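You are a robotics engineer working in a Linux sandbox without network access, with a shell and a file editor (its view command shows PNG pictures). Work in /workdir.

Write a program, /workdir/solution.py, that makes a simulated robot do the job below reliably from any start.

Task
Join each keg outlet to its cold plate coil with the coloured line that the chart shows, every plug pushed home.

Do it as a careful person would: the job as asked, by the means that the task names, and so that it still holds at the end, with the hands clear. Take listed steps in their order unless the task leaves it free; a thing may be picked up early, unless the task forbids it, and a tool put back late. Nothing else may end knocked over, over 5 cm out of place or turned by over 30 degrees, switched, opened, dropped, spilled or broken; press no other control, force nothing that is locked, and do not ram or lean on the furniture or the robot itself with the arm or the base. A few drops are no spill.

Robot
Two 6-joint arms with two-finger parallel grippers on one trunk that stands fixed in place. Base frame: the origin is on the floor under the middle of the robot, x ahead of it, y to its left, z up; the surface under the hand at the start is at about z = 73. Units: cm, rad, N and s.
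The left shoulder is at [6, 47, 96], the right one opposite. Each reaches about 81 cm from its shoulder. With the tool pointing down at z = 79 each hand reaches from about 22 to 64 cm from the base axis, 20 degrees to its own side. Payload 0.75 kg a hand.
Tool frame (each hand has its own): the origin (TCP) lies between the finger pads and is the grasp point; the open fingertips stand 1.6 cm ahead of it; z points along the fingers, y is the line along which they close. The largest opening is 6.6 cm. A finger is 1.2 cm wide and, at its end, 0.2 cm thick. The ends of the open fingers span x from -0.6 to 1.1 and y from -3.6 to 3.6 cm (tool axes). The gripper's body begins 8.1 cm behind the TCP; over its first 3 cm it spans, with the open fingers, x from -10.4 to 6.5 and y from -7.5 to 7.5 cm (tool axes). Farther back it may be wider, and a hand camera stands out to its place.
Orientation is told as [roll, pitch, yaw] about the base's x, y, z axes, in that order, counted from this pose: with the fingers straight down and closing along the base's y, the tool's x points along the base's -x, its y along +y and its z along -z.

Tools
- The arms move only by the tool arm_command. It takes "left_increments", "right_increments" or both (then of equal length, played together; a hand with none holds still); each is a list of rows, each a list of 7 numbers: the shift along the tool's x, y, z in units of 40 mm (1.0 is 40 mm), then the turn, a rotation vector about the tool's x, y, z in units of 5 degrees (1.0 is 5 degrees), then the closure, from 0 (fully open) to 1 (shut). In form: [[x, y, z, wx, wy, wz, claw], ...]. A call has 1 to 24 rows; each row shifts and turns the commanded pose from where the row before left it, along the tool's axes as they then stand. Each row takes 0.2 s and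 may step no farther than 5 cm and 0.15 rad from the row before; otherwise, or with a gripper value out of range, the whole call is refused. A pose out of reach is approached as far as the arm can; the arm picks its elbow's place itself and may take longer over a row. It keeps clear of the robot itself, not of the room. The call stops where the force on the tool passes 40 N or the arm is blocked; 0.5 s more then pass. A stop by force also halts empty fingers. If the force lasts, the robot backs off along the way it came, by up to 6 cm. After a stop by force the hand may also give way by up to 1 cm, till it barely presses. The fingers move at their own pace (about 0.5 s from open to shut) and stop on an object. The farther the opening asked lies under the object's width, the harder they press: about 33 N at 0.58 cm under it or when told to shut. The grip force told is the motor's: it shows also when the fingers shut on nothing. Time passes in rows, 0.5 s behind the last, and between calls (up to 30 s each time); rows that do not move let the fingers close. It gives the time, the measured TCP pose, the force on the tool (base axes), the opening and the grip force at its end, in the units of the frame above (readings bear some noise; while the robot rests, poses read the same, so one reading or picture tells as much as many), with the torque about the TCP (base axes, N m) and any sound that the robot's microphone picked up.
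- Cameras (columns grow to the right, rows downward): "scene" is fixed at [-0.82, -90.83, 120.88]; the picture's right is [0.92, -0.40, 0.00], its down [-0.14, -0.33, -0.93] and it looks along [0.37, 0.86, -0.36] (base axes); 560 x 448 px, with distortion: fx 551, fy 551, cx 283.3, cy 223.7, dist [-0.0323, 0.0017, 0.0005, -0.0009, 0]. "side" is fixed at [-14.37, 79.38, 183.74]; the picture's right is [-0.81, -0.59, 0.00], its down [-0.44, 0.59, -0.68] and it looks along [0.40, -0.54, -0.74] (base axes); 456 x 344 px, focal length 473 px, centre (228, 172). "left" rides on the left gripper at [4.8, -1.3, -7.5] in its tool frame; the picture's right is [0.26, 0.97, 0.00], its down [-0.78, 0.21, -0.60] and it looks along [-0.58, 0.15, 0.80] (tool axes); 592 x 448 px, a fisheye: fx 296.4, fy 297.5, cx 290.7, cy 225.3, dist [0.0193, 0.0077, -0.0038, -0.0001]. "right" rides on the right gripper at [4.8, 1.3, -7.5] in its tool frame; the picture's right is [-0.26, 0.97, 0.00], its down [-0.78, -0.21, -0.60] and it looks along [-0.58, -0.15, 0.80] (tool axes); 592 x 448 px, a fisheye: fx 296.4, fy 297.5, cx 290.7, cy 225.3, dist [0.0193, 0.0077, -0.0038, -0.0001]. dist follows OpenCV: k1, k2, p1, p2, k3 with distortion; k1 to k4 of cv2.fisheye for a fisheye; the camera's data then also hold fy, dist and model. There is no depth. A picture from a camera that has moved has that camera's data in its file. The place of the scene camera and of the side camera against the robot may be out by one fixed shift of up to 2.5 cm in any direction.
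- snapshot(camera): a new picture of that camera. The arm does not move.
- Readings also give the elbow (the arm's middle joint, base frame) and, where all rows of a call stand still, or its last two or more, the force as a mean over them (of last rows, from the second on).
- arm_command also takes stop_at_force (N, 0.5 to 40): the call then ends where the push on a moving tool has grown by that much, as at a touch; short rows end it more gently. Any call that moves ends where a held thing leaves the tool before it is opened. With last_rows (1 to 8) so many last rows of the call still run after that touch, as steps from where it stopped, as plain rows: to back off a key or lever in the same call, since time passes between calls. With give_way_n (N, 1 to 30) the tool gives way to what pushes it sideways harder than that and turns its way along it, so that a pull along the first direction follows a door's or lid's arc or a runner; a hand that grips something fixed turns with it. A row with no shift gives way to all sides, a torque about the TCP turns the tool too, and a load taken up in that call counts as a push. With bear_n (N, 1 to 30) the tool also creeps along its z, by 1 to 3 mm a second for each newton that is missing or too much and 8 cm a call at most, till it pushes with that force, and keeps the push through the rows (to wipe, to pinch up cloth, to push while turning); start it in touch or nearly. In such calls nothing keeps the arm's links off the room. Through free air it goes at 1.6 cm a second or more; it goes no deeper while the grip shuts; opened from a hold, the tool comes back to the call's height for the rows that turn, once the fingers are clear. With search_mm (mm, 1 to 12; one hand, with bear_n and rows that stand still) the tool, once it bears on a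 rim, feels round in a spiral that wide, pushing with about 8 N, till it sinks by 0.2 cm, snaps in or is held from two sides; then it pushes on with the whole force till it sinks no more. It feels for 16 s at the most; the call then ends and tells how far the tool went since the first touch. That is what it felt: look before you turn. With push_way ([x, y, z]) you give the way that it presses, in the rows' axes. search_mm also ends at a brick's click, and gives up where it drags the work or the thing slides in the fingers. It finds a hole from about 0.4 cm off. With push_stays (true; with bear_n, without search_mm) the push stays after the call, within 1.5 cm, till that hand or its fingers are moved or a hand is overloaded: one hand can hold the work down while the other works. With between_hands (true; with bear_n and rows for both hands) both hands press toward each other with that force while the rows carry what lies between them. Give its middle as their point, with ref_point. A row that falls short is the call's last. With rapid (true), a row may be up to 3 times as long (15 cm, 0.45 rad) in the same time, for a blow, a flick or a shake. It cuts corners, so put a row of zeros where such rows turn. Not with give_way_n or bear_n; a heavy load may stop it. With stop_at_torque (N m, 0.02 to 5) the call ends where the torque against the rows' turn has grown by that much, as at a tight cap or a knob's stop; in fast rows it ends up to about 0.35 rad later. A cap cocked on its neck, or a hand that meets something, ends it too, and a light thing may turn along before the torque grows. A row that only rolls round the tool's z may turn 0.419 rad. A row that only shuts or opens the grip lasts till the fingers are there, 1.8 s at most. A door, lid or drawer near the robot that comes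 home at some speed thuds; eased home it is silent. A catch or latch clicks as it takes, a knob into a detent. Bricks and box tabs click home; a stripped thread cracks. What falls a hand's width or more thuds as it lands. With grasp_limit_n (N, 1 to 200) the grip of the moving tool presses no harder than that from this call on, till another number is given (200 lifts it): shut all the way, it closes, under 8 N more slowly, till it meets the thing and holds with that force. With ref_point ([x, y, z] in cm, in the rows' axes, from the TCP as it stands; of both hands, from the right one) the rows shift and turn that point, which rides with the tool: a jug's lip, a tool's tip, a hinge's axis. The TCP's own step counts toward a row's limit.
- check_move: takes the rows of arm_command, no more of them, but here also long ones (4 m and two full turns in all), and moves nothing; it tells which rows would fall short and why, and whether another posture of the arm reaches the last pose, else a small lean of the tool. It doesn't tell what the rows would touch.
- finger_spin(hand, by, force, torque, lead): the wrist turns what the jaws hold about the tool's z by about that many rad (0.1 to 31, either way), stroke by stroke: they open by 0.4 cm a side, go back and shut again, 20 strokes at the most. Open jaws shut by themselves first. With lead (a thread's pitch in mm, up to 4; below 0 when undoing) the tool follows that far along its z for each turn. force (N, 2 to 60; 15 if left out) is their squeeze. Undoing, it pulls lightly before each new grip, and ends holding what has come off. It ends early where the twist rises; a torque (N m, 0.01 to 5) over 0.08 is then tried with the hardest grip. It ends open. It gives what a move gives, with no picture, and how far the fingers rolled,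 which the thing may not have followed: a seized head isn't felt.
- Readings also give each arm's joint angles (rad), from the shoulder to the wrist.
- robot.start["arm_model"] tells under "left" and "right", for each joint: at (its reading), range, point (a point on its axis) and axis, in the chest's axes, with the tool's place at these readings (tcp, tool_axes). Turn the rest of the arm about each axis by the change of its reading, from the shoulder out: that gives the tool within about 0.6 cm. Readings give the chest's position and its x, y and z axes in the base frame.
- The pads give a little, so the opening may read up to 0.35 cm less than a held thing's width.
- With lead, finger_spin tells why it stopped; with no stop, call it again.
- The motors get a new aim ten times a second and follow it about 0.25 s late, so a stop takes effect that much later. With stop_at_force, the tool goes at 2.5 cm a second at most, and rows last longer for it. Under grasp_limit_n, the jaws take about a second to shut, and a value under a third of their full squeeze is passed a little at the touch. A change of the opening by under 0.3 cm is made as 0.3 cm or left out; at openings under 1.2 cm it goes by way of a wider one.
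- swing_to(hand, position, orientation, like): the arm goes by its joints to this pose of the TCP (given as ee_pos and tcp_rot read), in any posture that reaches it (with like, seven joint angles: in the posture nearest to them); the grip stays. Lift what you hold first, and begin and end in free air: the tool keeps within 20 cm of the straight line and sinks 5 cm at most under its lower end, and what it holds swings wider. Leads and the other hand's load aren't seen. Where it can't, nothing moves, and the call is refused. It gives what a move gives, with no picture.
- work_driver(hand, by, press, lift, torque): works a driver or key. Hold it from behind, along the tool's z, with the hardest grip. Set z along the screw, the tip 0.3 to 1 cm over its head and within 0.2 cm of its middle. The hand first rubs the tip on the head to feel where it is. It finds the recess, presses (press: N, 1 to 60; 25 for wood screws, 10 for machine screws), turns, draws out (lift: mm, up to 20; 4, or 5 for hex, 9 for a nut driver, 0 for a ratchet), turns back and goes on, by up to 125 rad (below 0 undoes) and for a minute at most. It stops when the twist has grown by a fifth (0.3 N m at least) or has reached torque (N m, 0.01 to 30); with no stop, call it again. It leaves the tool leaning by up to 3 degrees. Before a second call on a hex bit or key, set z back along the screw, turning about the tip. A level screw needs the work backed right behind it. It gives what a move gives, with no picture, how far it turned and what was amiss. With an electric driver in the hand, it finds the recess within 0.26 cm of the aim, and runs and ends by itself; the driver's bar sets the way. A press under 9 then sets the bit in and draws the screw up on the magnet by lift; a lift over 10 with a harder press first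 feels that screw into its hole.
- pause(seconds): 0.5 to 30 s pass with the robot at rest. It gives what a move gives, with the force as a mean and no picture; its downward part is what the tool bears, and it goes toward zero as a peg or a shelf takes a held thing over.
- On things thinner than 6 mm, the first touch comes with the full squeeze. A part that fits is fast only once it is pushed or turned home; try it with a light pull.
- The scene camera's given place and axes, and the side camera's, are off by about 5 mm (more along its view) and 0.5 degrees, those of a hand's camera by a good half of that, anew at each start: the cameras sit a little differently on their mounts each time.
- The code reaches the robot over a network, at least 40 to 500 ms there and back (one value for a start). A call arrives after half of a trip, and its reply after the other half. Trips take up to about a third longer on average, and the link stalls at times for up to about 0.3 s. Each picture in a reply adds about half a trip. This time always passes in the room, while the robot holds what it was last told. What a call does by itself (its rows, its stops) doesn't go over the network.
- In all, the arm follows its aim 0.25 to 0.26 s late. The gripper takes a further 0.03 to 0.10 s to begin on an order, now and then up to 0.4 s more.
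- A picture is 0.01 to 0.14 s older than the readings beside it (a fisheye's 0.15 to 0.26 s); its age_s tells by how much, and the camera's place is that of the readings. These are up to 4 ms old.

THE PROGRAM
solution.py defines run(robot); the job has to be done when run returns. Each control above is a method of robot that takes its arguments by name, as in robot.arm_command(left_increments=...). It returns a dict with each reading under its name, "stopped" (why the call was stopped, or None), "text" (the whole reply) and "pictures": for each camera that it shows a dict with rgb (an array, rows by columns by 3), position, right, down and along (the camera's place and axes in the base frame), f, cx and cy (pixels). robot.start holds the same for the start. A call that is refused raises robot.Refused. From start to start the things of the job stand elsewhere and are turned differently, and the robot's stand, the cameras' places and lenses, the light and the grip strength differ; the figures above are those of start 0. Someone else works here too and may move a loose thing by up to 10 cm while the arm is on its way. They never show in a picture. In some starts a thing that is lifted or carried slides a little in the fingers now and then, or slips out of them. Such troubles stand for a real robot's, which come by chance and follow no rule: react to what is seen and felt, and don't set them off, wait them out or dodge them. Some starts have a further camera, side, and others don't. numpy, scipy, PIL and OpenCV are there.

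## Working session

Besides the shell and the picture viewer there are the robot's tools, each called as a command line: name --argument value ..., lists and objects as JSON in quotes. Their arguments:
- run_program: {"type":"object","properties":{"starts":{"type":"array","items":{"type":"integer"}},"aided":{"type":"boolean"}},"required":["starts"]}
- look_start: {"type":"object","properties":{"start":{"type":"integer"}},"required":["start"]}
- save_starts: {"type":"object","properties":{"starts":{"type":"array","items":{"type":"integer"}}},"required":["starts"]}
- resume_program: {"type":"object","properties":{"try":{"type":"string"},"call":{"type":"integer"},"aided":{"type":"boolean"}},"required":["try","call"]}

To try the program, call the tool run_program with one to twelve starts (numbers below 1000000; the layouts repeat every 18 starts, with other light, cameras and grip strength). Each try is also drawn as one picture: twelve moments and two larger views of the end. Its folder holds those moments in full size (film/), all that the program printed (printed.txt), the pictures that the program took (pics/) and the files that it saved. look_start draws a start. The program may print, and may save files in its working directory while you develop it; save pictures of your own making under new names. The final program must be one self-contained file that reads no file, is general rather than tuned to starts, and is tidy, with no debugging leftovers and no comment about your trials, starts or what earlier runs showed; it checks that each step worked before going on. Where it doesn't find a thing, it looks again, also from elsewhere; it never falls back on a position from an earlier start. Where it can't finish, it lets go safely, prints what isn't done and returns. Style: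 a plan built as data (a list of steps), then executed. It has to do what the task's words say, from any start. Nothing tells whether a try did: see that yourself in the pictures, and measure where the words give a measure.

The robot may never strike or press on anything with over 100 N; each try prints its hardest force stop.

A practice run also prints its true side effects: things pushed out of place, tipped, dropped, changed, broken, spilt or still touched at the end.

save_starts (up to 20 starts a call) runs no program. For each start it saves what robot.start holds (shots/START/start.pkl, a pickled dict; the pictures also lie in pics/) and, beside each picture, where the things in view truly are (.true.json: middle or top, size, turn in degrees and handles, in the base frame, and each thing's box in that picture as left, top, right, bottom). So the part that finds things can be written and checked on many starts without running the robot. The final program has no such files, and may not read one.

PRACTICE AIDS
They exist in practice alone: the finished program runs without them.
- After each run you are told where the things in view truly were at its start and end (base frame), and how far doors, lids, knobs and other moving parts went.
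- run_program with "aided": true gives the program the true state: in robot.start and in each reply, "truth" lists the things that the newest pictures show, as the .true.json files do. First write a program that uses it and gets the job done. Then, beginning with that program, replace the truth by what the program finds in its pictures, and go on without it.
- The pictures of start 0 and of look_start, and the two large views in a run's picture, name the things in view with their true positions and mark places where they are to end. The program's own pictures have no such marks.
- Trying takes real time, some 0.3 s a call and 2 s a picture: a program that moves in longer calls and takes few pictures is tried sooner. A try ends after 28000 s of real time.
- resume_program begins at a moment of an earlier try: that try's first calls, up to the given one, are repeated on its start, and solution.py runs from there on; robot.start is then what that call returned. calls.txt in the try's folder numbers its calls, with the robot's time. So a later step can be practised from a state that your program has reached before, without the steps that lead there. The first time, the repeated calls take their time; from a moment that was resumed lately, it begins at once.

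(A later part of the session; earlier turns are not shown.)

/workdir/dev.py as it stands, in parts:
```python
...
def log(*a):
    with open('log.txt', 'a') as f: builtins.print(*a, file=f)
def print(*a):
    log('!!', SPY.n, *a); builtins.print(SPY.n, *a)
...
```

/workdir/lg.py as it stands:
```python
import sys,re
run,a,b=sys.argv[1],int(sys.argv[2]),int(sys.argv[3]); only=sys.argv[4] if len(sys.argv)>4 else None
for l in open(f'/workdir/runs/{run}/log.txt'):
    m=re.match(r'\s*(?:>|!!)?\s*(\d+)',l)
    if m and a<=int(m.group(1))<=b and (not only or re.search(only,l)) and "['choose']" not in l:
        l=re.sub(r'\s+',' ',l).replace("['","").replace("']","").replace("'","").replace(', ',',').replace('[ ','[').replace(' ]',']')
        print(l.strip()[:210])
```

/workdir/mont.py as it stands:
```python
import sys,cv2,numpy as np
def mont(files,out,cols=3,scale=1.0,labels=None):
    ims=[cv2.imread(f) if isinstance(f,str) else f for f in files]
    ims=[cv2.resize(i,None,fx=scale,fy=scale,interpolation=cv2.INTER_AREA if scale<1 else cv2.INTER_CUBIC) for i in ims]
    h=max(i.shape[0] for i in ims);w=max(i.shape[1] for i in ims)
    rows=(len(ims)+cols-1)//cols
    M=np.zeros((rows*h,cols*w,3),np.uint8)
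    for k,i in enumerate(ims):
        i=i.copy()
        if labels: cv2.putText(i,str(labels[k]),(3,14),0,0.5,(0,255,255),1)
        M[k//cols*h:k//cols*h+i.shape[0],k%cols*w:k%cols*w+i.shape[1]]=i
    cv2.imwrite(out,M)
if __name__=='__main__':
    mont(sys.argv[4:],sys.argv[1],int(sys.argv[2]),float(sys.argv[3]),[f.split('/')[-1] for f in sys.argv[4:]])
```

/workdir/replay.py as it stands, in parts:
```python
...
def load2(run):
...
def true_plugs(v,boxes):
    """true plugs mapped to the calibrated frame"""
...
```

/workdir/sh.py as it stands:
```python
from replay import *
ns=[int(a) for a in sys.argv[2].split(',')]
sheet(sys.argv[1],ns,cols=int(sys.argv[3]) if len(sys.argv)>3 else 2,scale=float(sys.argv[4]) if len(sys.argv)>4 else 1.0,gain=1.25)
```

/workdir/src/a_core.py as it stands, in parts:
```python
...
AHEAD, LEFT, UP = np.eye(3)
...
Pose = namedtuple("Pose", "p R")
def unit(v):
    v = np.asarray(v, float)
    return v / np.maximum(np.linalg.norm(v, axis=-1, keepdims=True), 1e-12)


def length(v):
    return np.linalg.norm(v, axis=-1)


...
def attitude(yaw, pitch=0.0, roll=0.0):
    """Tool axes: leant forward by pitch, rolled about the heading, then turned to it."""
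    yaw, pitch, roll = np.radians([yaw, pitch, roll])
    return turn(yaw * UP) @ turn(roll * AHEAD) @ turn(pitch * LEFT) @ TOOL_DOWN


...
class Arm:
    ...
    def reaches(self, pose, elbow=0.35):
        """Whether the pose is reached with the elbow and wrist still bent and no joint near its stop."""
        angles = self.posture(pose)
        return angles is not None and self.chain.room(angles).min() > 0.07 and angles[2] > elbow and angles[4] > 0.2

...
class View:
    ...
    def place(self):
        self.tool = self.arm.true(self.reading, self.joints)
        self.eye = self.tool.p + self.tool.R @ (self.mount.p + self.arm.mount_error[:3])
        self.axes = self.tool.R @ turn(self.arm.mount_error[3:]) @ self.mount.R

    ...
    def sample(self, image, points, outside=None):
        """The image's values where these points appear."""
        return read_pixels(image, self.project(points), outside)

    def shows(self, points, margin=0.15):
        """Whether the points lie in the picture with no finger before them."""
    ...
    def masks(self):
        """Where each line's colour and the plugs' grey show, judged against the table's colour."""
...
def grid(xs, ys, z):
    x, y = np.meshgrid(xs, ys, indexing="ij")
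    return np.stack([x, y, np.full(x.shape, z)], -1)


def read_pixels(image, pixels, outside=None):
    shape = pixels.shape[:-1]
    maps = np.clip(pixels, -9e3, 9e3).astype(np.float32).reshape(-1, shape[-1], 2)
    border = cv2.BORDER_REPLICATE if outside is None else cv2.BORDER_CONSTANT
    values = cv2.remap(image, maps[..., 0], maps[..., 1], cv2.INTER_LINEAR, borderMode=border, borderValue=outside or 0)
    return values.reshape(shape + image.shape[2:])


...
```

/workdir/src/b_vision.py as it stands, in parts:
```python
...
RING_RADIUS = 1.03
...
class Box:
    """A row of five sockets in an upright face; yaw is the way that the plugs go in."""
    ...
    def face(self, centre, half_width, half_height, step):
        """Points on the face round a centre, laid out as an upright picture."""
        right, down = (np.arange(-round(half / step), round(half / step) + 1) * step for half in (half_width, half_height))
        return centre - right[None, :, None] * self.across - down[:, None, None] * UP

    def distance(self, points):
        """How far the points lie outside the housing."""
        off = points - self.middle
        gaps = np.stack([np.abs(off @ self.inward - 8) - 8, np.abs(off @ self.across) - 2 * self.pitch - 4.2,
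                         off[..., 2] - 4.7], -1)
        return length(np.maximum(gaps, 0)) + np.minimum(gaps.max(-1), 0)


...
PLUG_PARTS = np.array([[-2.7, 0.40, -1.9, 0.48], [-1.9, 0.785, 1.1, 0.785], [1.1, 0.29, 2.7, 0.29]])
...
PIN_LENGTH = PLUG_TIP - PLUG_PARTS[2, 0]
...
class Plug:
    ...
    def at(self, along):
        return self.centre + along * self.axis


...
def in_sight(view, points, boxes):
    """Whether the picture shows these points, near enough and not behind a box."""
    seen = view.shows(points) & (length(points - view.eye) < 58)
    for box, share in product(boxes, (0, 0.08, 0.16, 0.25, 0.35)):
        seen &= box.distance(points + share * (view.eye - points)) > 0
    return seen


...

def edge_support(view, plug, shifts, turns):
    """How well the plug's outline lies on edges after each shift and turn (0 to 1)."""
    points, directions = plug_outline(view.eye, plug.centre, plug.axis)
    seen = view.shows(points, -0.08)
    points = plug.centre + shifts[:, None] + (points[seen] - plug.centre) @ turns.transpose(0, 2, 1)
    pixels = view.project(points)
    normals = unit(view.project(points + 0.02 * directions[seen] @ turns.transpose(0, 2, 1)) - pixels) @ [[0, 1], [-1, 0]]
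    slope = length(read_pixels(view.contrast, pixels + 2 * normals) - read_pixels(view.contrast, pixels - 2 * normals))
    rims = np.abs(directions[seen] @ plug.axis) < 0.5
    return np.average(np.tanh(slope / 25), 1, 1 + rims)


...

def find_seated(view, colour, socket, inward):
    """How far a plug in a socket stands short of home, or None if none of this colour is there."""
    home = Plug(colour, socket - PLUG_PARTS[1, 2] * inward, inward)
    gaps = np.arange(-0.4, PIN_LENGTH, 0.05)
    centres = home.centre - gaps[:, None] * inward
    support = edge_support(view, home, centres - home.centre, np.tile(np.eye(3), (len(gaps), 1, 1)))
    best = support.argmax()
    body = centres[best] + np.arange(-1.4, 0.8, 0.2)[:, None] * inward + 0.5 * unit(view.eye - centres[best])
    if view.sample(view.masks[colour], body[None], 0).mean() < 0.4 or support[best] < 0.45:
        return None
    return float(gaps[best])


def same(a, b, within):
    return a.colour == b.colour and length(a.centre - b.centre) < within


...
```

View /workdir/v/a.png

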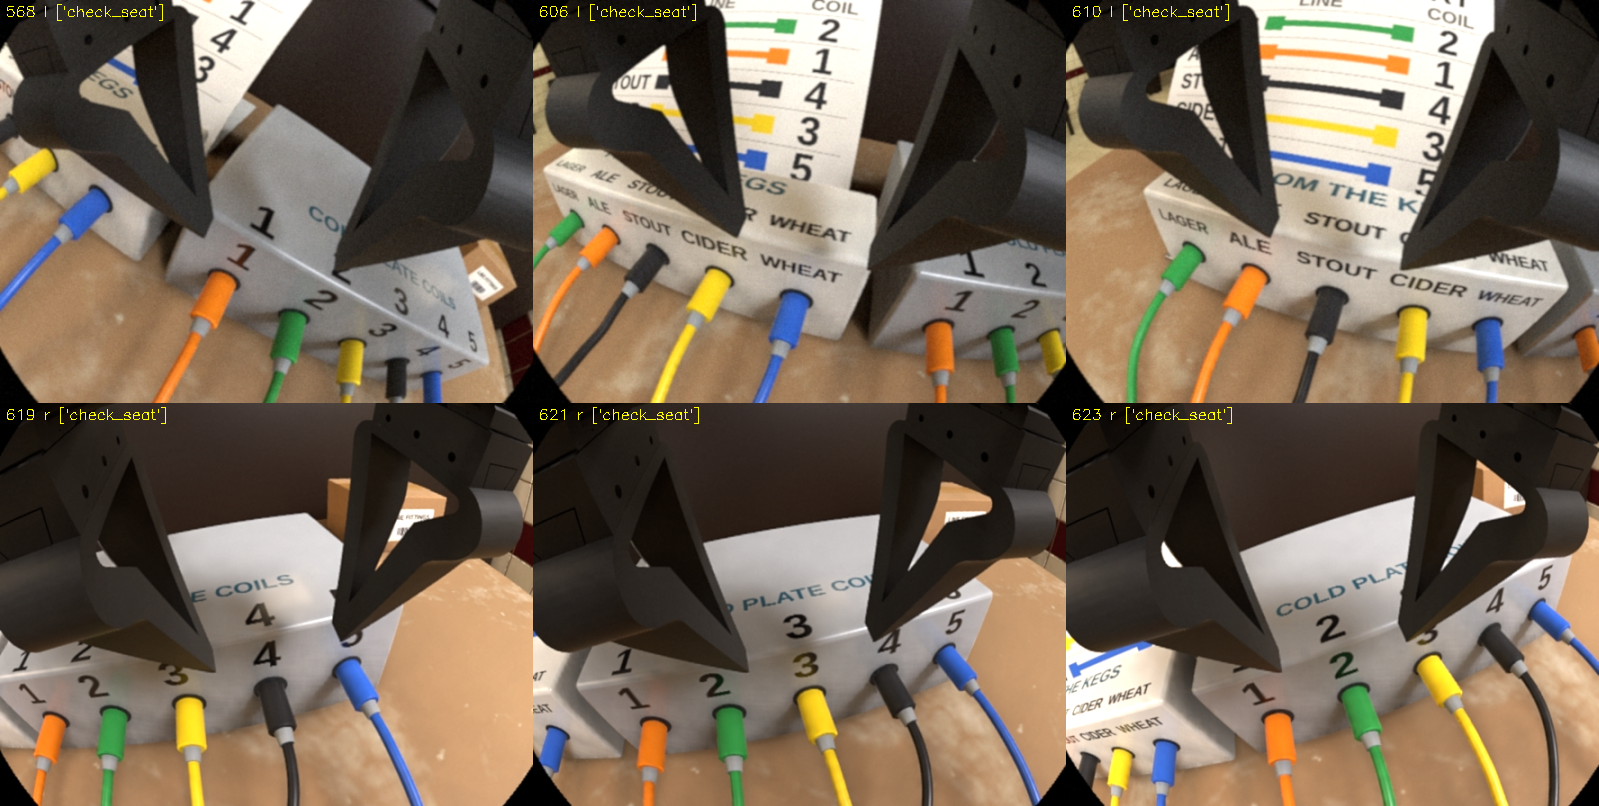

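```bash
cd /workdir && python lg.py 017_start0 160 252 | grep -v "ease\|loose_pl\|touch_down l\|let_go" | cut -c1-200; python sh.py 017_start0 183,205,226,236,245,262 3 0.9
```

```text
160 288.1 line_up r [47.61,-28.72,78.73] F [-2. -1. 0.5] w 1.43 [(blue,[48.6,-29.4,77.5],91)]
> 161 find_held (view161) -> (blue[48.4 -29.84 77.75] ax[1. -0.02 0.01] 0.00,0.70)
> 161 sight (<blue R4>) -> (blue[-0.55 0.05 1.2] ax[-0.95 -0.01 0.31] 0.00,[53.01 -30.01 77.84])
162 289.7 line_up r [48.52,-28.74,78.85] F [-2.3 -1.2 0.9] w 1.43 [(blue,[49.5,-29.4,77.6],90)]
163 291.1 line_up r [49.15,-28.76,78.83] F [-2.1 -1.1 1.] w 1.43 [(blue,[50.1,-29.4,77.6],90)]
> 163 line_up (<blue R4>) -> (blue[-0.55 0.05 1.2] ax[-0.95 -0.01 0.31] 0.00,[53.01 -30.01 77.84],0)
164 292.4 enter r [49.42,-28.95,78.81] F [-1.6 -1. 1.] w 1.43 [(blue,[50.4,-29.5,77.6],90)]
165 293.8 enter r [49.76,-28.85,78.76] F [-2. -1.3 0.9] w 1.43 [(blue,[50.7,-29.4,77.6],90)]
166 295.2 enter r [49.99,-28.87,78.8] F [-3. -1.5 0.6] w 1.43 [(blue,[50.9,-29.5,77.6],90)]
167 296.6 enter r [50.18,-28.86,78.71] F [-3.9 -1.8 -0.3] w 1.43 [(blue,[51.1,-29.5,77.5],90)]
168 297.9 enter r [50.36,-28.87,78.72] F [-6.3 -2.5 1.2] w 1.43 [(blue,[51.3,-29.5,77.5],90)]
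169 299.3 enter r [50.41,-28.89,78.73] F [-7. -3. 0.9] w 1.43 [(blue,[51.3,-29.5,77.5],90)]
170 300.7 enter r [50.8,-28.91,78.74] F [-6.4 -2.7 -0.8] w 1.43 [(blue,[51.7,-29.5,77.5],90)]
171 302.1 enter r [50.88,-28.91,78.74] F [-8.4 -3.7 -0.5] w 1.43 [(blue,[51.8,-29.5,77.5],90)]
172 303.4 enter r [50.98,-28.89,78.71] F [-12.5 -4.2 2.9] w 1.43 [(blue,[51.9,-29.5,77.5],90)]
> 172 enter (<blue R4>) -> True
173 305.2 push_home r [50.99,-28.9,78.72] F [-13.9 -1.6 1.8] w 1.43 [(blue,[51.9,-29.5,77.5],90)]
174 306.8 push_home r [51.08,-28.92,78.74] F [-14.8 -1.3 0.2] w 1.43 [(blue,[52.0,-29.5,77.5],90)]
175 308.3 push_home r [51.13,-28.97,78.74] F [-17. 0.2 -1.2] w 1.43 [(blue,[52.0,-29.5,77.5],90)]
176 309.7 push_home r [51.48,-29.0,78.81] F [-12.9 0.2 -3.9] w 1.43 [(blue,[52.4,-29.5,77.6],89)] heard: snap
177 310.9 push_home r [51.5,-29.0,78.79] F [-16.3 0.1 0.] w 1.43 [(blue,[52.4,-29.5,77.5],89)]
> 180 push_home (<blue R4>) -> True
184 320.5 check_seat r [51.0,-28.6,86.49] F [-1.9 -0.5 0.3] w 5.04 []
> 185 find_seated (view185) -> -0.35
> 185 check_seat (<blue R4>) -> -0.35
> 185 inspect (<blue R4>) -> None
186 325.0 [] r [38.66,-20.38,102.07] F [0.2 0.3 -1.2] w 5.04 []
> 194 choose () -> (<blue R4>,G(cost 12.0 left [38.88 13.45 74.97] z[0.07 0.3 -0.95] open 2.4 cord False direct True blue[39.07 14.28 74.04] ax[0.22 0.97 0.] 0.88))
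195 341.5 [] r [30.54,-32.34,106.5] F [1.6 1.2 0.8] w 6.61 []
196 345.5 aim_grasp l [39.19,13.93,82.83] F [0.1 -0.6 0.9] w 4.51 []
> 197 aim_grasp (<blue R4>) -> G(cost 11.2 left [38.89 13.5 74.97] z[0.07 0.3 -0.95] open 2.4 cord False direct True blue[39.08 14.33 74.] ax[0.23 0.97 -0.03] 0.90)
> 202 touch_down () -> 0.39
203 355.0 pick l [39.26,14.35,75.58] F [0.5 -0.9 2.1] w 1.43 [(blue,[38.9,14.9,73.8],90)]
204 356.1 pick l [39.03,14.61,78.22] F [0.4 -1.7 -1.5] w 1.43 [(blue,[38.7,15.2,76.5],91)]
> 204 pick () -> blue[-0.34 0. 1.56] ax[-0.94 0. 0.34] 0.00
205 361.6 line_up l [44.6,0.04,80.75] F [0.5 0.4 0.7] w 1.43 [(blue,[45.7,-0.6,79.9],93)]
206 363.1 line_up l [45.77,0.24,77.92] F [-1.8 2.6 0.8] w 1.43 [(blue,[46.9,-0.4,77.1],91)]
> 207 find_held (view207) -> (blue[46.84 -0.92 77.16] ax[1. 0.01 0.02] 0.00,0.74)
> 207 sight (<blue R4>) -> (blue[-0.36 0.04 1.61] ax[-0.95 0.01 0.31] 0.00,[53.39 -1.14 77.59])
208 364.9 line_up l [47.71,0.08,78.34] F [-2. 2.9 0.6] w 1.43 [(blue,[48.8,-0.6,77.5],90)]
> 209 find_held (view209) -> (blue[48.75 -1.13 77.57] ax[1. -0.01 -0.] 0.00,0.66)
> 209 sight (<blue R4>) -> (blue[-0.37 0.04 1.61] ax[-0.95 0.01 0.31] 0.00,[53.39 -1.12 77.6])
210 366.6 line_up l [48.65,0.08,78.32] F [-2.5 2.7 0.6] w 1.43 [(blue,[49.7,-0.6,77.4],90)]
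211 367.9 line_up l [49.22,0.09,78.44] F [-2.3 3.2 0.7] w 1.43 [(blue,[50.3,-0.5,77.6],90)]
> 211 line_up (<blue R4>) -> (blue[-0.37 0.04 1.61] ax[-0.95 0.01 0.31] 0.00,[53.39 -1.12 77.6],-30)
212 369.3 enter l [49.58,0.14,78.32] F [-2.4 2.7 0.8] w 1.43 [(blue,[50.6,-0.5,77.4],90)]
213 370.5 enter l [49.99,0.11,78.41] F [-1.4 2.5 0.5] w 1.43 [(blue,[51.0,-0.5,77.5],90)]
214 371.7 enter l [50.02,0.08,78.37] F [-4.9 5.2 2.8] w 1.43 [(blue,[51.0,-0.6,77.5],90)]
215 372.9 enter l [50.03,-0.06,78.2] F [-9.4 7.8 4.2] w 1.43 [(blue,[51.0,-0.6,77.4],92)]
> 215 enter (<blue R4>) -> False
218 386.6 push_home l [50.63,-0.17,77.77] F [-10.4 5.2 -0.6] w 1.43 [(blue,[51.4,-0.7,77.1],100)] the left tool went since the first touch: [0.59,-0.13,-0.41],stopped in row 24 (left hand): it sank an
219 388.6 push_home l [50.62,-0.14,77.81] F [-4.3 1.2 0.7] w 1.43 [(blue,[51.3,-0.7,77.1],99)]
220 391.7 push_home l [50.62,-0.19,77.81] F [-14.3 1.8 0.8] w 1.43 [(blue,[51.3,-0.7,77.1],99)]
221 393.7 push_home l [50.65,-0.22,77.82] F [-19.1 1.6 0.] w 1.43 [(blue,[51.3,-0.7,77.1],99)]
222 395.1 push_home l [50.66,-0.23,77.82] F [-21. 4.5 -0.1] w 1.43 [(blue,[51.4,-0.7,77.1],99)]
223 396.8 push_home l [50.67,-0.18,77.79] F [-2.8 3.6 3.9] w 1.43 [(blue,[51.4,-0.7,77.1],99)] stopped in row 6 (left hand): the arm was blocked; the commanded pose is now the measured one
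225 405.8 push_home l [51.36,0.15,78.38] F [-10.2 5.3 -1.4] w 1.43 [(blue,[51.8,-0.5,77.6],88)] the left tool went since the first touch: [0.66,0.27,0.55],stopped in row 24 (left hand): it sank and be
226 407.8 push_home l [51.35,0.16,78.38] F [-2.8 -0.8 2.3] w 1.43 [(blue,[51.8,-0.5,77.6],88)]
227 411.0 push_home l [51.45,0.09,78.38] F [-14.8 2.5 -3.3] w 1.43 [(blue,[51.9,-0.5,77.6],88)]
228 412.9 push_home l [51.5,0.08,78.38] F [-17.3 1. 0.2] w 1.43 [(blue,[52.0,-0.5,77.6],88)]
229 414.5 push_home l [51.71,0.06,78.35] F [-17.2 -0.3 -1.9] w 1.43 [(blue,[52.2,-0.5,77.6],88)]
230 416.4 push_home l [51.71,0.13,78.36] F [-5. 3. 1.6] w 1.43 [(blue,[52.2,-0.5,77.6],88)] stopped in row 7 (left hand): the arm was blocked (hand on something outside); the commanded pose is now the
232 435.1 push_home l [51.39,0.24,78.43] F [-10.7 2.7 1.5] w 1.43 [(blue,[51.7,-0.4,77.5],90)] the left tool went since the first touch: [-0.4,0.09,0.01]
233 436.7 push_home l [51.39,0.23,78.43] F [-11.9 -1. -1.3] w 1.43 [(blue,[51.7,-0.4,77.5],89)]
234 438.1 push_home l [51.4,0.23,78.43] F [-13.5 0.4 0.8] w 1.43 [(blue,[51.7,-0.4,77.5],89)]
235 439.8 push_home l [51.44,0.19,78.43] F [-20.1 3.2 1.6] w 1.43 [(blue,[51.8,-0.4,77.5],89)]
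236 441.4 push_home l [51.44,0.18,78.44] F [-23.1 4.7 -0.5] w 1.43 [(blue,[51.8,-0.4,77.5],89)]
237 446.7 push_home l [51.47,0.15,78.47] F [-23.5 4.7 3.4] w 1.43 [(blue,[51.8,-0.5,77.6],89)]
238 448.9 push_home l [51.47,0.16,78.47] F [-20. 4. -0.8] w 1.43 [(blue,[51.8,-0.5,77.6],89)]
239 451.1 push_home l [51.52,0.13,78.44] F [-24.6 3.1 7.8] w 1.43 [(blue,[51.8,-0.5,77.6],89)]
240 453.5 push_home l [51.5,0.22,78.46] F [-3. 3.6 2.9] w 1.43 [(blue,[51.8,-0.5,77.6],88)] stopped in row 10 (left hand): the arm was blocked (hand on something outside); the commanded pose is now th
> 244 push_home (<blue R4>) -> False
245 462.0 [] l [46.42,0.85,76.46] F [4.1 -3. -2.8] w 1.43 [(blue,[47.2,0.3,75.7],103)]
246 464.7 line_up l [44.22,-0.38,81.0] F [0.3 -0.2 0.7] w 1.43 [(blue,[45.0,-1.0,80.3],106)]
247 466.5 line_up l [45.8,0.21,78.02] F [-2. 2.7 0.7] w 1.43 [(blue,[46.6,-0.3,77.3],104)]
> 248 find_held (view248) -> (blue[46.6 -0.89 77.37] ax[0.97 0.12 0.22] 0.00,0.74)
> 248 sight (<blue R4>) -> (blue[-0.19 0.04 1.38] ax[-1. -0. 0.05] 0.00,[53.39 -1.13 77.59])
!! 248 Trouble with the blue line in keg outlet 5 from the left: the plug has tipped in the fingers.
249 468.1 recover l [39.8,0.49,76.69] F [2.5 -1.9 -1.5] w 1.43 [(blue,[40.5,-0.1,75.9],103)]
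250 469.4 recover l [40.13,-0.18,77.13] F [0.2 1.1 -0.6] w 1.43 [(blue,[41.0,-0.8,76.4],105)]
```

View /workdir/v/a.png

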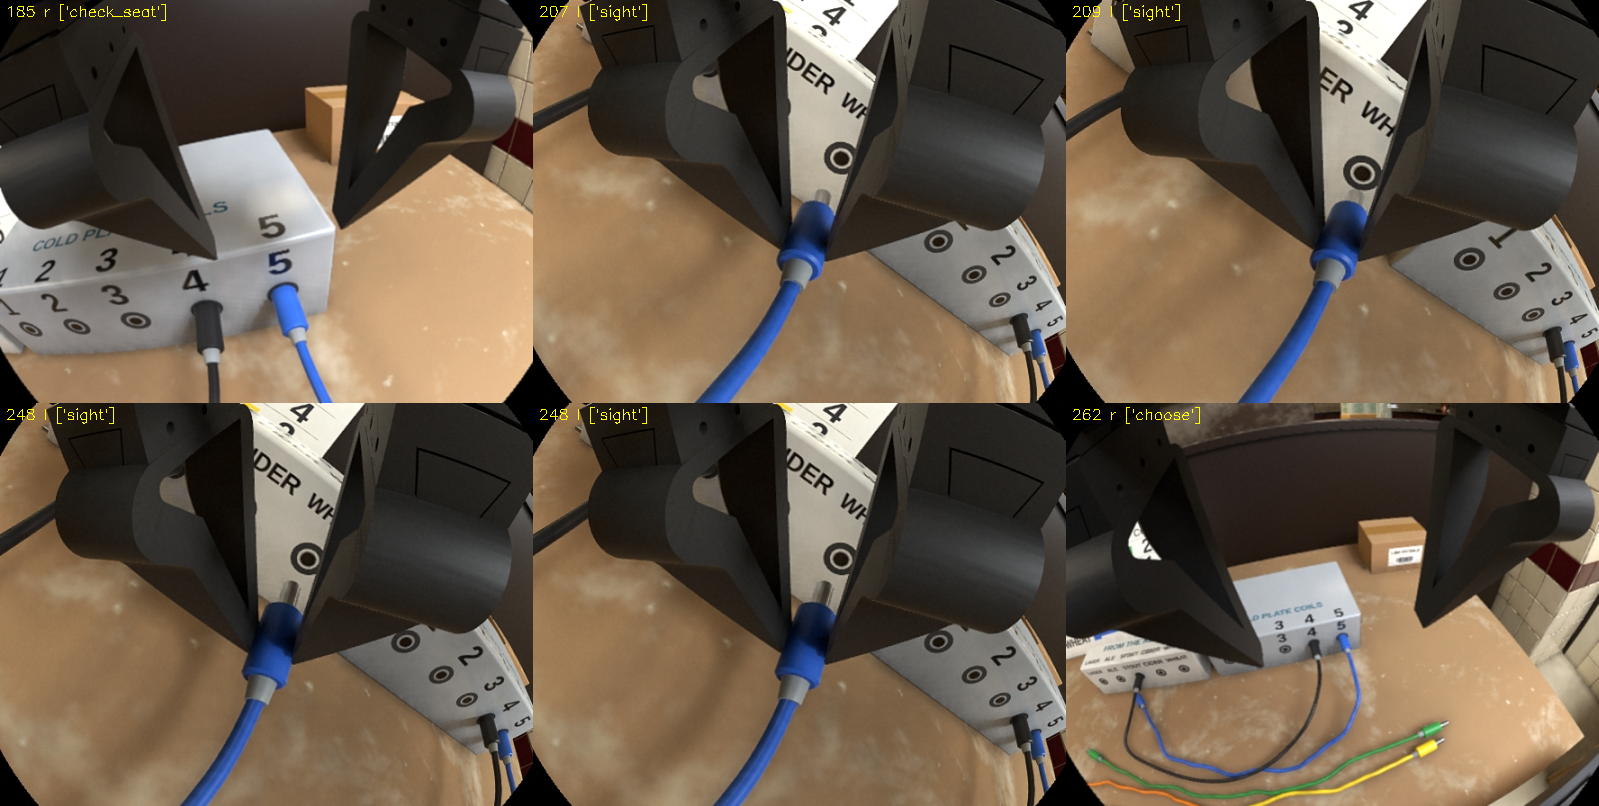

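```bash
cd /workdir && cat > ins.py <<'EOF'
import sys,re,glob
for run in sorted(sum((glob.glob(f'/workdir/runs/{a}') for a in sys.argv[1:]),[])):
    print(run.split('/')[-1]); seq=[]; hd=''
    for l in open(run+'/log.txt'):
        m=re.match(r'> (\d+) line_up \(<(\w+) \w+>\) -> \(\w+\[(.*?)\] ax\[(.*?)\].*, (-?\d+)\)',l)
        if m: c=m.group(3).split(); hd=f'{m.group(1):>4} {m.group(2)[:3]} x{float(c[0]):.1f} z{float(c[2]):.1f} r{m.group(5)}'; seq=[]
        if re.match(r"\s+\d+ \S+ \['reseat'\]",l): hd=l.split()[0]+' reseat'; seq=[]
        m=re.match(r"\s+\d+ \S+ \['(enter|push_home|feel|push)'\] (\w) \[.*?\] F \[(.*?)\] w \S+ \[\('\w+', \[(.*?)\], (\d+)\)",l)
        if m:
            F=[float(x) for x in m.group(3).split()]; x=float(m.group(4).split(',')[0])
            t=('e' if m.group(1)=='enter' else '')+f'{round((x-50)*10)}'+('' if m.group(1)=='enter' else f'/{-F[0]:.0f}')+('S' if 'first touch' in l else '')+('B' if 'blocked' in l else '')+('*' if 'snap' in l else '')
            if m.group(1)=='enter' and seq and seq[-1][0]=='e' and '*' not in seq[-1]: seq[-1]=t
            elif not any('*' in s for s in seq): seq.append(t)
            arm=m.group(2)
        m=re.match(r'> \d+ push_home .*-> (\w+)',l)
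        if m: print(' ',hd,arm,' '.join(seq),'' if m.group(1)=='True' else 'FAIL')
EOF
python ins.py '017_*' | cut -c1-170
```

```text
017_start0
    68 bla x-0.5 z1.0 r0 l e19 19/12 19/16 24/18* 
   115 bla x-0.4 z1.1 r0 r e18 19/12 19/14 23/14* 
   163 blu x-0.6 z1.2 r0 r e19 19/14 20/15 20/17 24/13* 
   211 blu x-0.4 z1.6 r-30 l e10 14/10S 13/4 13/14 13/19 14/21 14/3B 18/10S 18/3 19/15 20/17 22/17 22/5B 17/11S 17/12 17/14 18/20 18/23 18/24 18/20 18/25 18/3B FAIL
   306 blu x-0.3 z1.7 r-30 l e18 19/13 20/17 23/18* 
   354 gre x-0.4 z1.0 r0 l e19 19/14 20/15 23/12* 
   399 gre x-0.3 z1.1 r0 r e18 19/13 19/16 24/12* 
   446 ora x-0.6 z1.1 r0 l e19 19/12 19/14 20/17 24/14* 
   521 ora x-0.5 z1.1 r0 r e19 19/15 20/16 21/18 24/15* 
   569 yel x-0.5 z0.9 r-15 l e14 17/8 18/14 19/18 20/22 20/4B 24/12S* 
   617 yel x-0.6 z1.2 r0 r e18 19/13 19/15 23/13* 
017_start3
    51 blu x-0.4 z1.1 r-20 l e18 19/14 20/18 20/19 24/21* 
   101 blu x-0.6 z1.0 r0 r e14 17/5 17/13 18/17 19/18 24/15* 
   144 bla x-0.5 z1.1 r0 l e18 19/12 20/14 24/15* 
   210 bla x-0.7 z1.0 r0 r e10 17/9S 17/5 17/12 17/17 20/18 24/16* 
   258 gre x-0.4 z0.9 r0 r e9 19/8S 19/5 19/12 20/18 24/16* 
   302 gre x-0.6 z1.1 r0 l e18 19/13 19/15 24/12* 
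   347 yel x-0.7 z0.9 r0 r e13 19/9S 19/4 19/15 19/18 19/20 20/19 20/18 20/22 24/17* 
   401 yel x-0.3 z1.0 r-5 l e18 20/13 24/12* 
   448 ora x-0.5 z0.8 r0 r e16 17/14 17/14 17/20 17/20 18/20 18/20 18/22 24/2B* 
   496 ora x-0.5 z0.9 r0 l e14 17/8 19/14 19/19 24/15* 
017_start7
    45 bla x-0.4 z1.2 r0 l e10 19/7S 19/6 19/12 22/14 24/18* 
    89 blu x-0.4 z1.2 r0 l e18 19/14 19/17 24/15* 
   132 yel x-0.3 z1.1 r0 r e18 19/13 20/15 23/13* 
   194 ora x-0.5 z1.1 r25 r e13 14/15 17/13 19/16 24/18* 
   240 gre x-0.7 z1.2 r10 r e18 19/13 20/18 24/13* 
   285 yel x-0.6 z1.2 r0 l e9 17/9S 17/4 19/13 20/16 24/17* 
   329 gre x-0.5 z1.2 r0 l e19 19/13 19/15 20/16 23/13* 
   401 ora x-0.3 z1.1 r0 l e9 20/10S 20/3 20/15 23/11* 
   464 blu x-0.5 z1.5 r0 r e17 18/11 19/14 19/16 24/16* 
   508 bla x-0.5 z1.1 r0 r e14 17/11 18/14 20/17 24/16* 
  535 reseat l 24/11 24/17 24/18 24/21 24/16 24/1B 24/11S 24/1 24/12 24/16 24/20 24/-2B 24/11S 24/14 24/16 24/17 24/17 24/-1B FAIL
  573 reseat l 24/12 24/16 24/18 24/18B 24/11S 24/-2 24/16 24/19 24/18 24/-2B 23/11S 23/5 23/11 23/20 23/20 23/-2B FAIL
```

```bash
cd /workdir && python - <<'EOF'
B='src/b_vision.py'
s=open(B).read()
i=s.index("def find_seated("); j=s.index("def same(")
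s=s[:i]+'''def find_seated(view, colour, box, expected):
    """How far a plug of this colour stands short of home, or None if none is seen there.

    It is measured from the arc of the socket's ring that shows above the plug."""
    arc = np.radians(np.arange(-100, 101, 8))[:, None]
    radial = np.cos(arc) * UP + np.sin(arc) * box.across
    mouths = box.face(expected, 1.0, 1.0, 0.025).reshape(-1, 1, 3)
    outside, inside = (view.sample(view.brightness, mouths + (RING_RADIUS + way) * radial) for way in (0.09, -0.09))
    rims = np.tanh((outside - inside) / 0.6).mean(1)
    home = Plug(colour, mouths[rims.argmax(), 0] - PLUG_PARTS[1, 2] * box.inward, box.inward)
    gaps = np.arange(-0.3, PIN_LENGTH, 0.025)
    shifts = -gaps[:, None] * box.inward
    support = edge_support(view, home, shifts, np.tile(np.eye(3), (len(gaps), 1, 1)), 1.2)
    best = support.argmax()
    body = home.at(np.arange(-1.4, 0.8, 0.2)[:, None]) + shifts[best] + 0.5 * unit(view.eye - home.centre)
    colour_share = view.sample(view.masks[colour], body[None], 0).mean()
    find_seated.info = (rims.max(), support[best], colour_share)
    return float(gaps[best]) if rims.max() > 0.35 and support[best] > 0.4 and colour_share > 0.3 else None


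'''+s[j:]
s=s.replace("def edge_support(view, plug, shifts, turns):","def edge_support(view, plug, shifts, turns, width=2.0):")
s=s.replace("slope = length(read_pixels(view.contrast, pixels + 2 * normals) - read_pixels(view.contrast, pixels - 2 * normals))","slope = length(np.subtract(*(read_pixels(view.contrast, pixels + way * normals) for way in (width, -width))))")
open(B,'w').write(s)
EOF
cat > t15.py <<'EOF'
from replay import *
for run in sys.argv[1:]:
    arms,V,boxes,table=load2(run); out=[]
    for v in V:
        if v.ctx[-1:]==['check_seat']:
            box,m=min(((b,s) for b in boxes for s in b.sockets),key=lambda s:abs(s[1][1]-v.tool.p[1]))
            t=min(true_plugs(v,boxes),key=lambda t:length(t.centre-m+1.1*AHEAD))
            tx=min((u['centre'] for u in v.truth if u['name']==t.colour+' line plug'),key=lambda c:length(c-t.centre))[0]
            g=find_seated(v,t.colour,box,m); out.append((v.n,t.colour[:3],round(52.4-tx,1),None if g is None else round(g,2),np.array(find_seated.info)))
    G=np.array([o[3]-o[2] for o in out if o[3] is not None]); I=np.array([o[4] for o in out])
    print(run,len(out),len(G),G.mean().round(2),G.std().round(2),G.min().round(2),G.max().round(2),I.min(0),[o for o in out if o[3] is None or abs(o[3]-o[2])>0.16 or o[2]>0.15])
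EOF
python t15.py 017_start0 017_start3 017_start7
```

```text
017_start0 20 20 -0.13 0.08 -0.37 0.0 [0.86 0.43 1.  ] [(89, 'bla', 0.0, -0.22, array([0.96, 0.53, 1.  ])), (135, 'bla', 0.0, -0.2, array([0.88, 0.64, 1.  ])), (642, 'bla', 0.1, -0.27, array([0.97, 0.43, 1.  ])), (651, 'bla', 0.0, -0.27, array([0.89, 0.55, 1.  ]))]
017_start3 22 19 -0.06 0.1 -0.3 0.08 [0.1  0.31 0.19] [(162, 'bla', 0.0, -0.17, array([0.94, 0.64, 1.  ])), (231, 'bla', 0.0, -0.27, array([0.85, 0.52, 1.  ])), (519, 'bla', 0.0, -0.3, array([0.95, 0.54, 1.  ])), (536, 'blu', 0.0, None, array([0.1 , 0.31, 0.52])), (538, 'blu', 0.0, None, array([0.14, 0.43, 0.19])), (540, 'blu', 0.0, None, array([0.11, 0.31, 0.47]))]
017_start7 31 31 -0.07 0.09 -0.3 0.03 [0.79 0.49 1.  ] [(610, 'bla', 0.0, -0.27, array([0.91, 0.51, 1.  ])), (619, 'bla', 0.0, -0.27, array([0.87, 0.5 , 1.  ])), (790, 'bla', 0.0, -0.3, array([0.91, 0.52, 1.  ])), (799, 'bla', 0.0, -0.25, array([0.88, 0.49, 1.  ]))]
```

```bash
cd /workdir && python lg.py 017_start7 0 520 '> \d+ (choose|aim_grasp|touch_down|resting)|!!' | cut -c1-200; python sh.py 017_start7 27,29,157,161,436,480 3 0.9
```

```text
> 29 choose () -> (<black L2>,G(cost 0.0 left [46.14 44.03 74.8] z[-0.02 0.31 -0.95] open 3.0 cord False direct True black[46.1 44.88 73.88] ax[-0.05 1. -0.] 0.94))
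> 32 aim_grasp (<black L2>) -> G(cost 0.0 left [46.08 43.91 74.8] z[-0.02 0.31 -0.95] open 3.0 cord False direct True black[46.03 44.77 73.82] ax[-0.06 1. -0.] 0.87)
> 36 touch_down () -> 0.18
> 73 choose () -> (<blue L4>,G(cost 0.0 left [42.54 29.16 74.8] z[-0.04 0.31 -0.95] open 3.0 cord False direct True blue[42.42 30. 73.88] ax[-0.14 0.99 -0.] 0.84))
> 76 aim_grasp (<blue L4>) -> G(cost 0.0 left [42.51 29.09 74.8] z[-0.05 0.31 -0.95] open 3.0 cord False direct True blue[42.39 29.9 73.97] ax[-0.15 0.99 -0.03] 0.92)
> 80 touch_down () -> 0.09
> 116 choose () -> (<yellow R2>,G(cost 0.0 right [38.37 -35.51 74.8] z[-0.02 -0.31 -0.95] open 3.0 cord False direct True yellow[38.3 -36.35 73.87] ax[-0.08 -1. -0.] 0.80))
> 119 aim_grasp (<yellow R2>) -> G(cost 0.0 right [38.37 -35.47 74.8] z[-0.03 -0.31 -0.95] open 3.0 cord False direct True yellow[38.3 -36.27 73.99] ax[-0.09 -0.99 -0.05] 0.91)
> 123 touch_down () -> 0.10
> 159 choose () -> (<black R3>,G(cost 8.9 right [44.99 -11.76 74.69] z[0. 0. -1.] open 2.0 cord True direct False black[51.39 -18.77 73.88] ax[0.79 -0.61 -0.] 0.84))
!! 166 Trouble with the black line in coil 4 from the left: there is no room for the fingers.
> 176 choose () -> (<orange L0>,G(cost 0.0 right [26.83 -26.38 74.8] z[0.01 -0.31 -0.95] open 3.0 cord False direct True orange[26.87 -27.23 73.88] ax[0.05 -1. -0.01] 0.77))
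> 180 aim_grasp (<orange L0>) -> G(cost 0.0 right [26.82 -26.41 74.8] z[0.02 -0.31 -0.95] open 3.0 cord False direct True orange[26.86 -27.22 73.97] ax[0.05 -1. -0.04] 0.75)
> 184 touch_down () -> 0.13
> 224 choose () -> (<green R1>,G(cost 0.0 right [32.37 -16.76 74.8] z[0.01 -0.31 -0.95] open 3.0 cord False direct True green[32.39 -17.61 73.87] ax[0.03 -1. 0.] 0.96))
> 227 aim_grasp (<green R1>) -> G(cost 0.0 right [32.46 -16.75 74.8] z[0. -0.31 -0.95] open 3.0 cord False direct True green[32.47 -17.6 73.87] ax[0.01 -1. -0.01] 0.94)
> 231 touch_down () -> 0.16
> 269 choose () -> (<yellow L3>,G(cost 0.2 left [32.14 35.06 74.8] z[0.09 0.3 -0.95] open 3.0 cord False direct True yellow[32.39 35.88 73.87] ax[0.29 0.96 -0.] 0.91))
> 272 aim_grasp (<yellow L3>) -> G(cost 0.2 left [32.21 35.05 74.8] z[0.08 0.3 -0.95] open 3.0 cord False direct True yellow[32.44 35.87 73.85] ax[0.27 0.96 -0.02] 0.96)
> 276 touch_down () -> 0.05
> 313 choose () -> (<green L0>,G(cost 0.0 left [34.06 36.54 74.8] z[0.12 0.28 -0.95] open 3.0 cord False direct True green[34.4 37.32 73.87] ax[0.4 0.92 -0.] 0.83))
> 316 aim_grasp (<green L0>) -> G(cost 0.0 left [34.09 36.61 74.8] z[0.12 0.28 -0.95] open 3.0 cord False direct True green[34.45 37.44 73.71] ax[0.4 0.92 0.] 0.85)
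> 320 touch_down () -> 0.10
> 359 choose () -> (<orange L1>,G(cost 4.4 left [23.51 38.65 75.17] z[-0.33 0.08 -0.94] open 3.0 cord False direct False orange[23.17 39.29 73.88] ax[0.22 0.98 -0.] 0.77))
> 363 aim_grasp (<orange L1>) -> G(cost 4.4 left [23.62 38.66 75.17] z[-0.33 0.07 -0.94] open 3.0 cord False direct False orange[23.34 39.28 74.02] ax[0.21 0.98 -0.06] 0.89)
> 367 touch_down () -> -0.05
> 369 resting_place (<orange L1>) -> P[29.41 31.45 75.17]
> 384 choose () -> (<orange L1>,G(cost 0.0 left [28.83 31.76 74.8] z[0.13 0.28 -0.95] open 3.0 cord False direct True orange[29.19 32.53 73.87] ax[0.43 0.9 -0.] 0.90))
> 388 aim_grasp (<orange L1>) -> G(cost 0.0 left [28.8 31.73 74.8] z[0.13 0.28 -0.95] open 3.0 cord False direct True orange[29.17 32.51 73.82] ax[0.42 0.91 -0.02] 0.93)
> 392 touch_down () -> 0.01
> 429 choose () -> (<black R3>,G(cost 8.9 right [44.82 -11.63 74.69] z[0. 0. -1.] open 2.0 cord True direct False black[51.31 -18.68 73.88] ax[0.8 -0.61 -0.] 0.80))
!! 436 Trouble with the black line in coil 4 from the left: the plug is not where it was seen.
> 445 choose () -> (<blue R4>,G(cost 8.6 right [52.65 -27.18 74.8] z[-0.08 0.3 -0.95] open 2.0 cord True direct False blue[54.02 -32.46 73.88] ax[0.28 -0.96 -0.01] 0.89))
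> 451 aim_grasp (<blue R4>) -> G(cost 0.7 right [53.52 -31.76 75.07] z[0.25 -0.25 -0.94] open 3.0 cord False direct True blue[53.98 -32.58 73.92] ax[0.3 -0.95 -0.03] 0.97)
> 455 touch_down () -> 0.06
> 492 choose () -> (<black R3>,G(cost 0.0 right [35.02 -22.68 74.8] z[0.09 -0.29 -0.95] open 3.0 cord False direct True black[35.28 -23.49 73.87] ax[0.3 -0.95 -0.] 0.79))
> 495 aim_grasp (<black R3>) -> G(cost 0.0 right [35.03 -22.7 74.8] z[0.1 -0.29 -0.95] open 3.0 cord False direct True black[35.29 -23.5 73.87] ax[0.31 -0.95 -0.02] 0.78)
> 499 touch_down () -> 0.13
```

View /workdir/v/a.png

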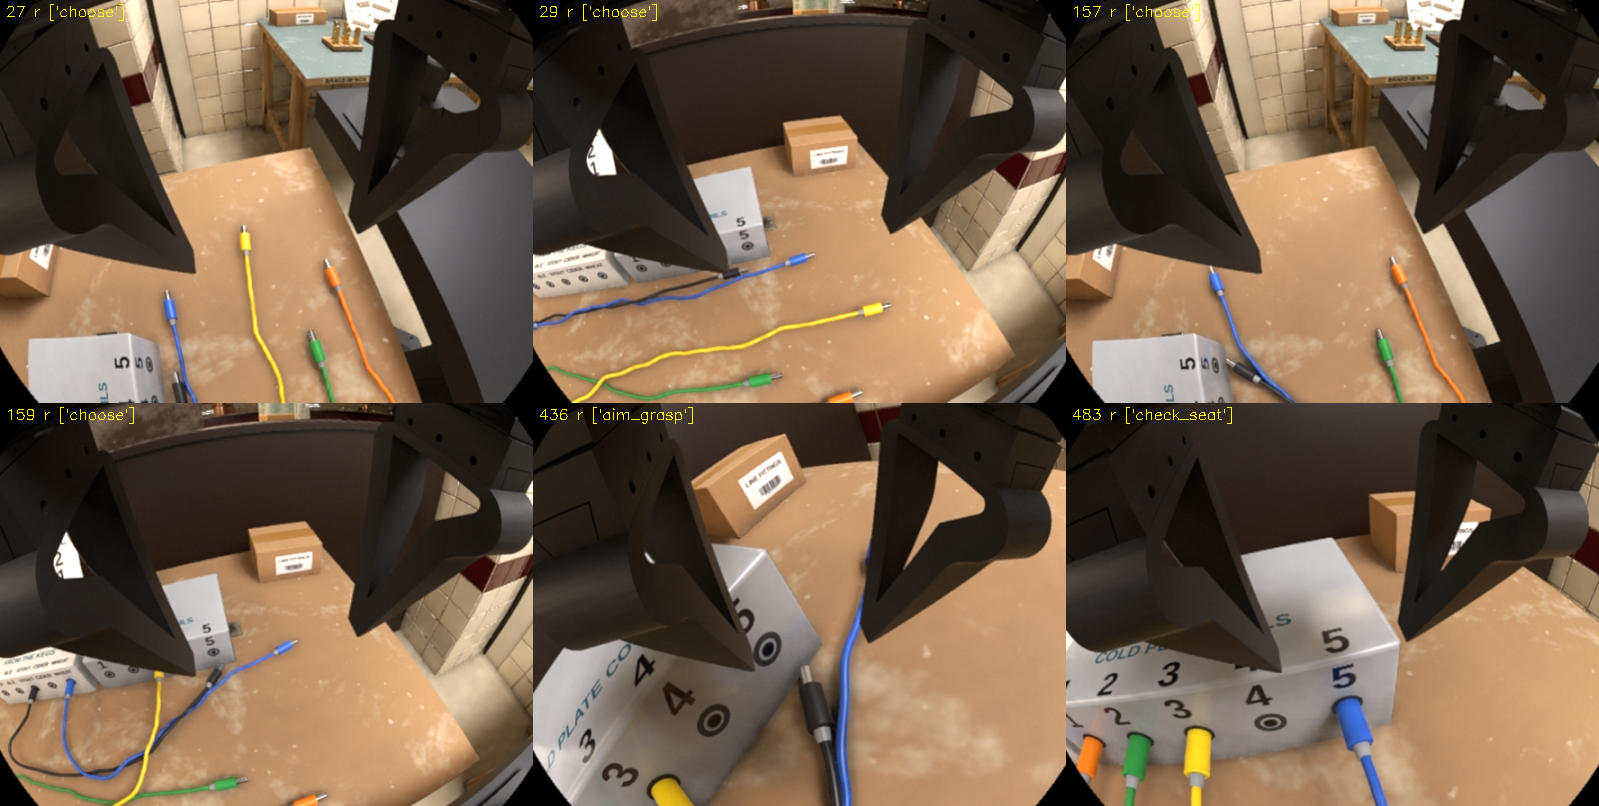

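```bash
cd /workdir && N=60 python bench.py 017_start0 017_start3 017_start7; cat > cov.py <<'EOF'
from replay import *
import copy
arms,V,boxes,table=load2('017_start7')
a=arms['left']; a.offsets[:]=0; a.mount_error[:]=0; v0=[v for v in V if v.arm is a][0]
spots=grid(np.arange(21,57,1.),np.arange(-48,48.1,1.),73.8)
ok=np.ones(spots.shape[:2],bool)
for b in (Box(np.array([53.5,14.5,77.5]),0,5),Box(np.array([53.5,-14.5,77.5]),0,5)): ok&=b.distance(spots)>0.8
BX=[Box(np.array([53.5,14.5,77.5]),0,5),Box(np.array([53.5,-14.5,77.5]),0,5)]
def q(pl):
    x,y,h,yaw,pitch=pl; v=copy.copy(v0); v.width=6.6; v.reading=Pose(np.array([x,y,73.+h]),attitude(yaw,pitch)); v.place()
    s=in_sight(v,spots,BX)
    for d in (2.7*LEFT,-2.7*LEFT,1.5*AHEAD,-1.5*AHEAD): s&=v.shows(spots+d)
    d=length(spots-v.eye); el=(v.eye[2]-73.8)/d
    Q=s*np.clip((66-d)/26,0,1)*np.clip(el/0.65,0,1)
    return np.maximum(Q,Q[:,::-1]),v.reading
C=[]
for pl in product((27,31,35,39,43),(6,12,18,24,30),(26,30,34,38),(-90,-60,-30,0,30,60,90),(-24,-16,-8,0)):
    Q,pose=q(pl)
    if Q[ok].mean()>0.3: C.append((pl,Q[ok].astype(np.float32),pose))
print(len(C)); M=np.array([c[1] for c in C]); res=[]
for i in range(len(C)):
    s=np.sqrt(np.maximum(M[i],M)).mean(1); j=s.argmax(); res.append((s[j],min(i,j),max(i,j)))
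n=0
for s,i,j in sorted(set(res),reverse=True):
    if all(a.reaches(C[k][2],0.6) for k in (i,j)):
        print(round(s,3),C[i][0],C[j][0],(np.maximum(M[i],M[j])==0).mean().round(3)); n+=1
        if n>7: break
o=np.maximum(q((30,25,33,0,-12))[0],q((38,21,30,90,0))[0])[ok]; print(np.sqrt(o).mean(),(o==0).mean())
EOF
python cov.py
```

```text
0 21 {'hit': 54, 'miss': 1, 'false': 0, 'seated': 4} xy [0.2  2.29 2.44] z [0.07 0.18 0.26] yaw [1.41 5.32 6.93] tilt [1.57 3.67 5.63]
21 35 {'hit': 20, 'miss': 1, 'false': 0, 'seated': 0} xy [0.27 2.36 2.36] z [0.04 0.14 0.21] yaw [  1.64  13.64 178.97] tilt [0.96 5.07 6.64]
35 60 {'hit': 366, 'miss': 8, 'false': 3, 'seated': 105} xy [0.24 2.26 2.49] z [0.04 0.06 0.06] yaw [  1.71   6.36 178.45] tilt [0.21 4.77 5.03]
0173 38 blue 16 hit [ 0.96  1.15  0.05 -3.74  0.   -1.72]
0173 38 green 19 hit [ 0.91  1.63  0.11 -0.6   0.   -2.11]
0173 88 blue 16 hit [ 0.94  2.17  0.07 -5.34  0.   -1.78]
0173 131 black 16 hit [ 0.8   2.41 -0.17 -4.37  0.   -0.67]
0173 174 black 20 hit [ 0.6   1.11 -0.1  -2.09  0.   -0.32]
0173 240 black 49 false [  0.51  54.68 -28.6   74.05   0.     0.  ]
0173 243 green 20 hit [ 0.93  2.01 -0.04 -3.98  0.   -0.8 ]
0173 243 orange 18 hit [ 0.91  2.08  0.16 -6.66  0.   -3.62]
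0173 243 yellow 19 hit [ 0.88  2.07  0.14 -3.43  0.   -1.64]
0173 245 green 16 hit [ 0.97  2.05 -0.01 -4.09  0.   -1.57]
0173 245 yellow 15 hit [ 0.93  2.11  0.24 -3.92  0.   -3.61]
0173 289 green 16 hit [ 0.9   1.86 -0.09 -3.16  0.   -1.42]
0173 289 yellow 17 hit [ 0.93  1.99  0.03 -3.18  0.   -1.81]
0173 334 orange 15 hit [ 0.67  2.13  0.26 -6.93  0.   -5.63]
0173 334 yellow 17 hit [ 0.91  2.14  0.16 -4.42  0.   -2.35]
0173 387 orange 17 hit [ 0.92  2.43 -0.   -4.76  0.   -1.02]
0173 387 yellow 15 hit [ 0.96  2.16 -0.02 -3.93  0.   -1.8 ]
0173 434 orange 17 hit [ 0.82  2.23  0.13 -4.86  0.   -2.26]
0173 482 orange 15 hit [ 0.93  2.44  0.   -4.61  0.   -1.84]
0177 313 black 52 false [ 0.51 53.86 -4.85 73.88  0.    0.  ]
0177 352 yellow 38 false [ 0.59 48.79 13.76 73.88  0.    0.  ]
0177 436 black 17 miss [0. 0. 0. 0. 0. 0.]
2428
0.982 (27, 6, 26, -30, 0) (39, 30, 26, 30, 0) 0.005
0.981 (27, 6, 26, -30, 0) (35, 30, 26, 30, -8) 0.004
0.981 (27, 6, 26, -30, 0) (35, 24, 26, 30, -16) 0.002
0.98 (27, 6, 26, 0, 0) (35, 24, 26, 30, -16) 0.008
0.98 (27, 6, 26, 0, 0) (39, 30, 26, 30, -8) 0.01
0.979 (27, 6, 26, -30, -8) (43, 30, 26, 60, -8) 0.003
0.979 (27, 6, 26, 0, 0) (43, 30, 30, 30, 0) 0.005
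0.979 (31, 6, 26, -30, 0) (39, 30, 26, 30, 0) 0.006
0.8226532773322267 0.11547911547911548
```

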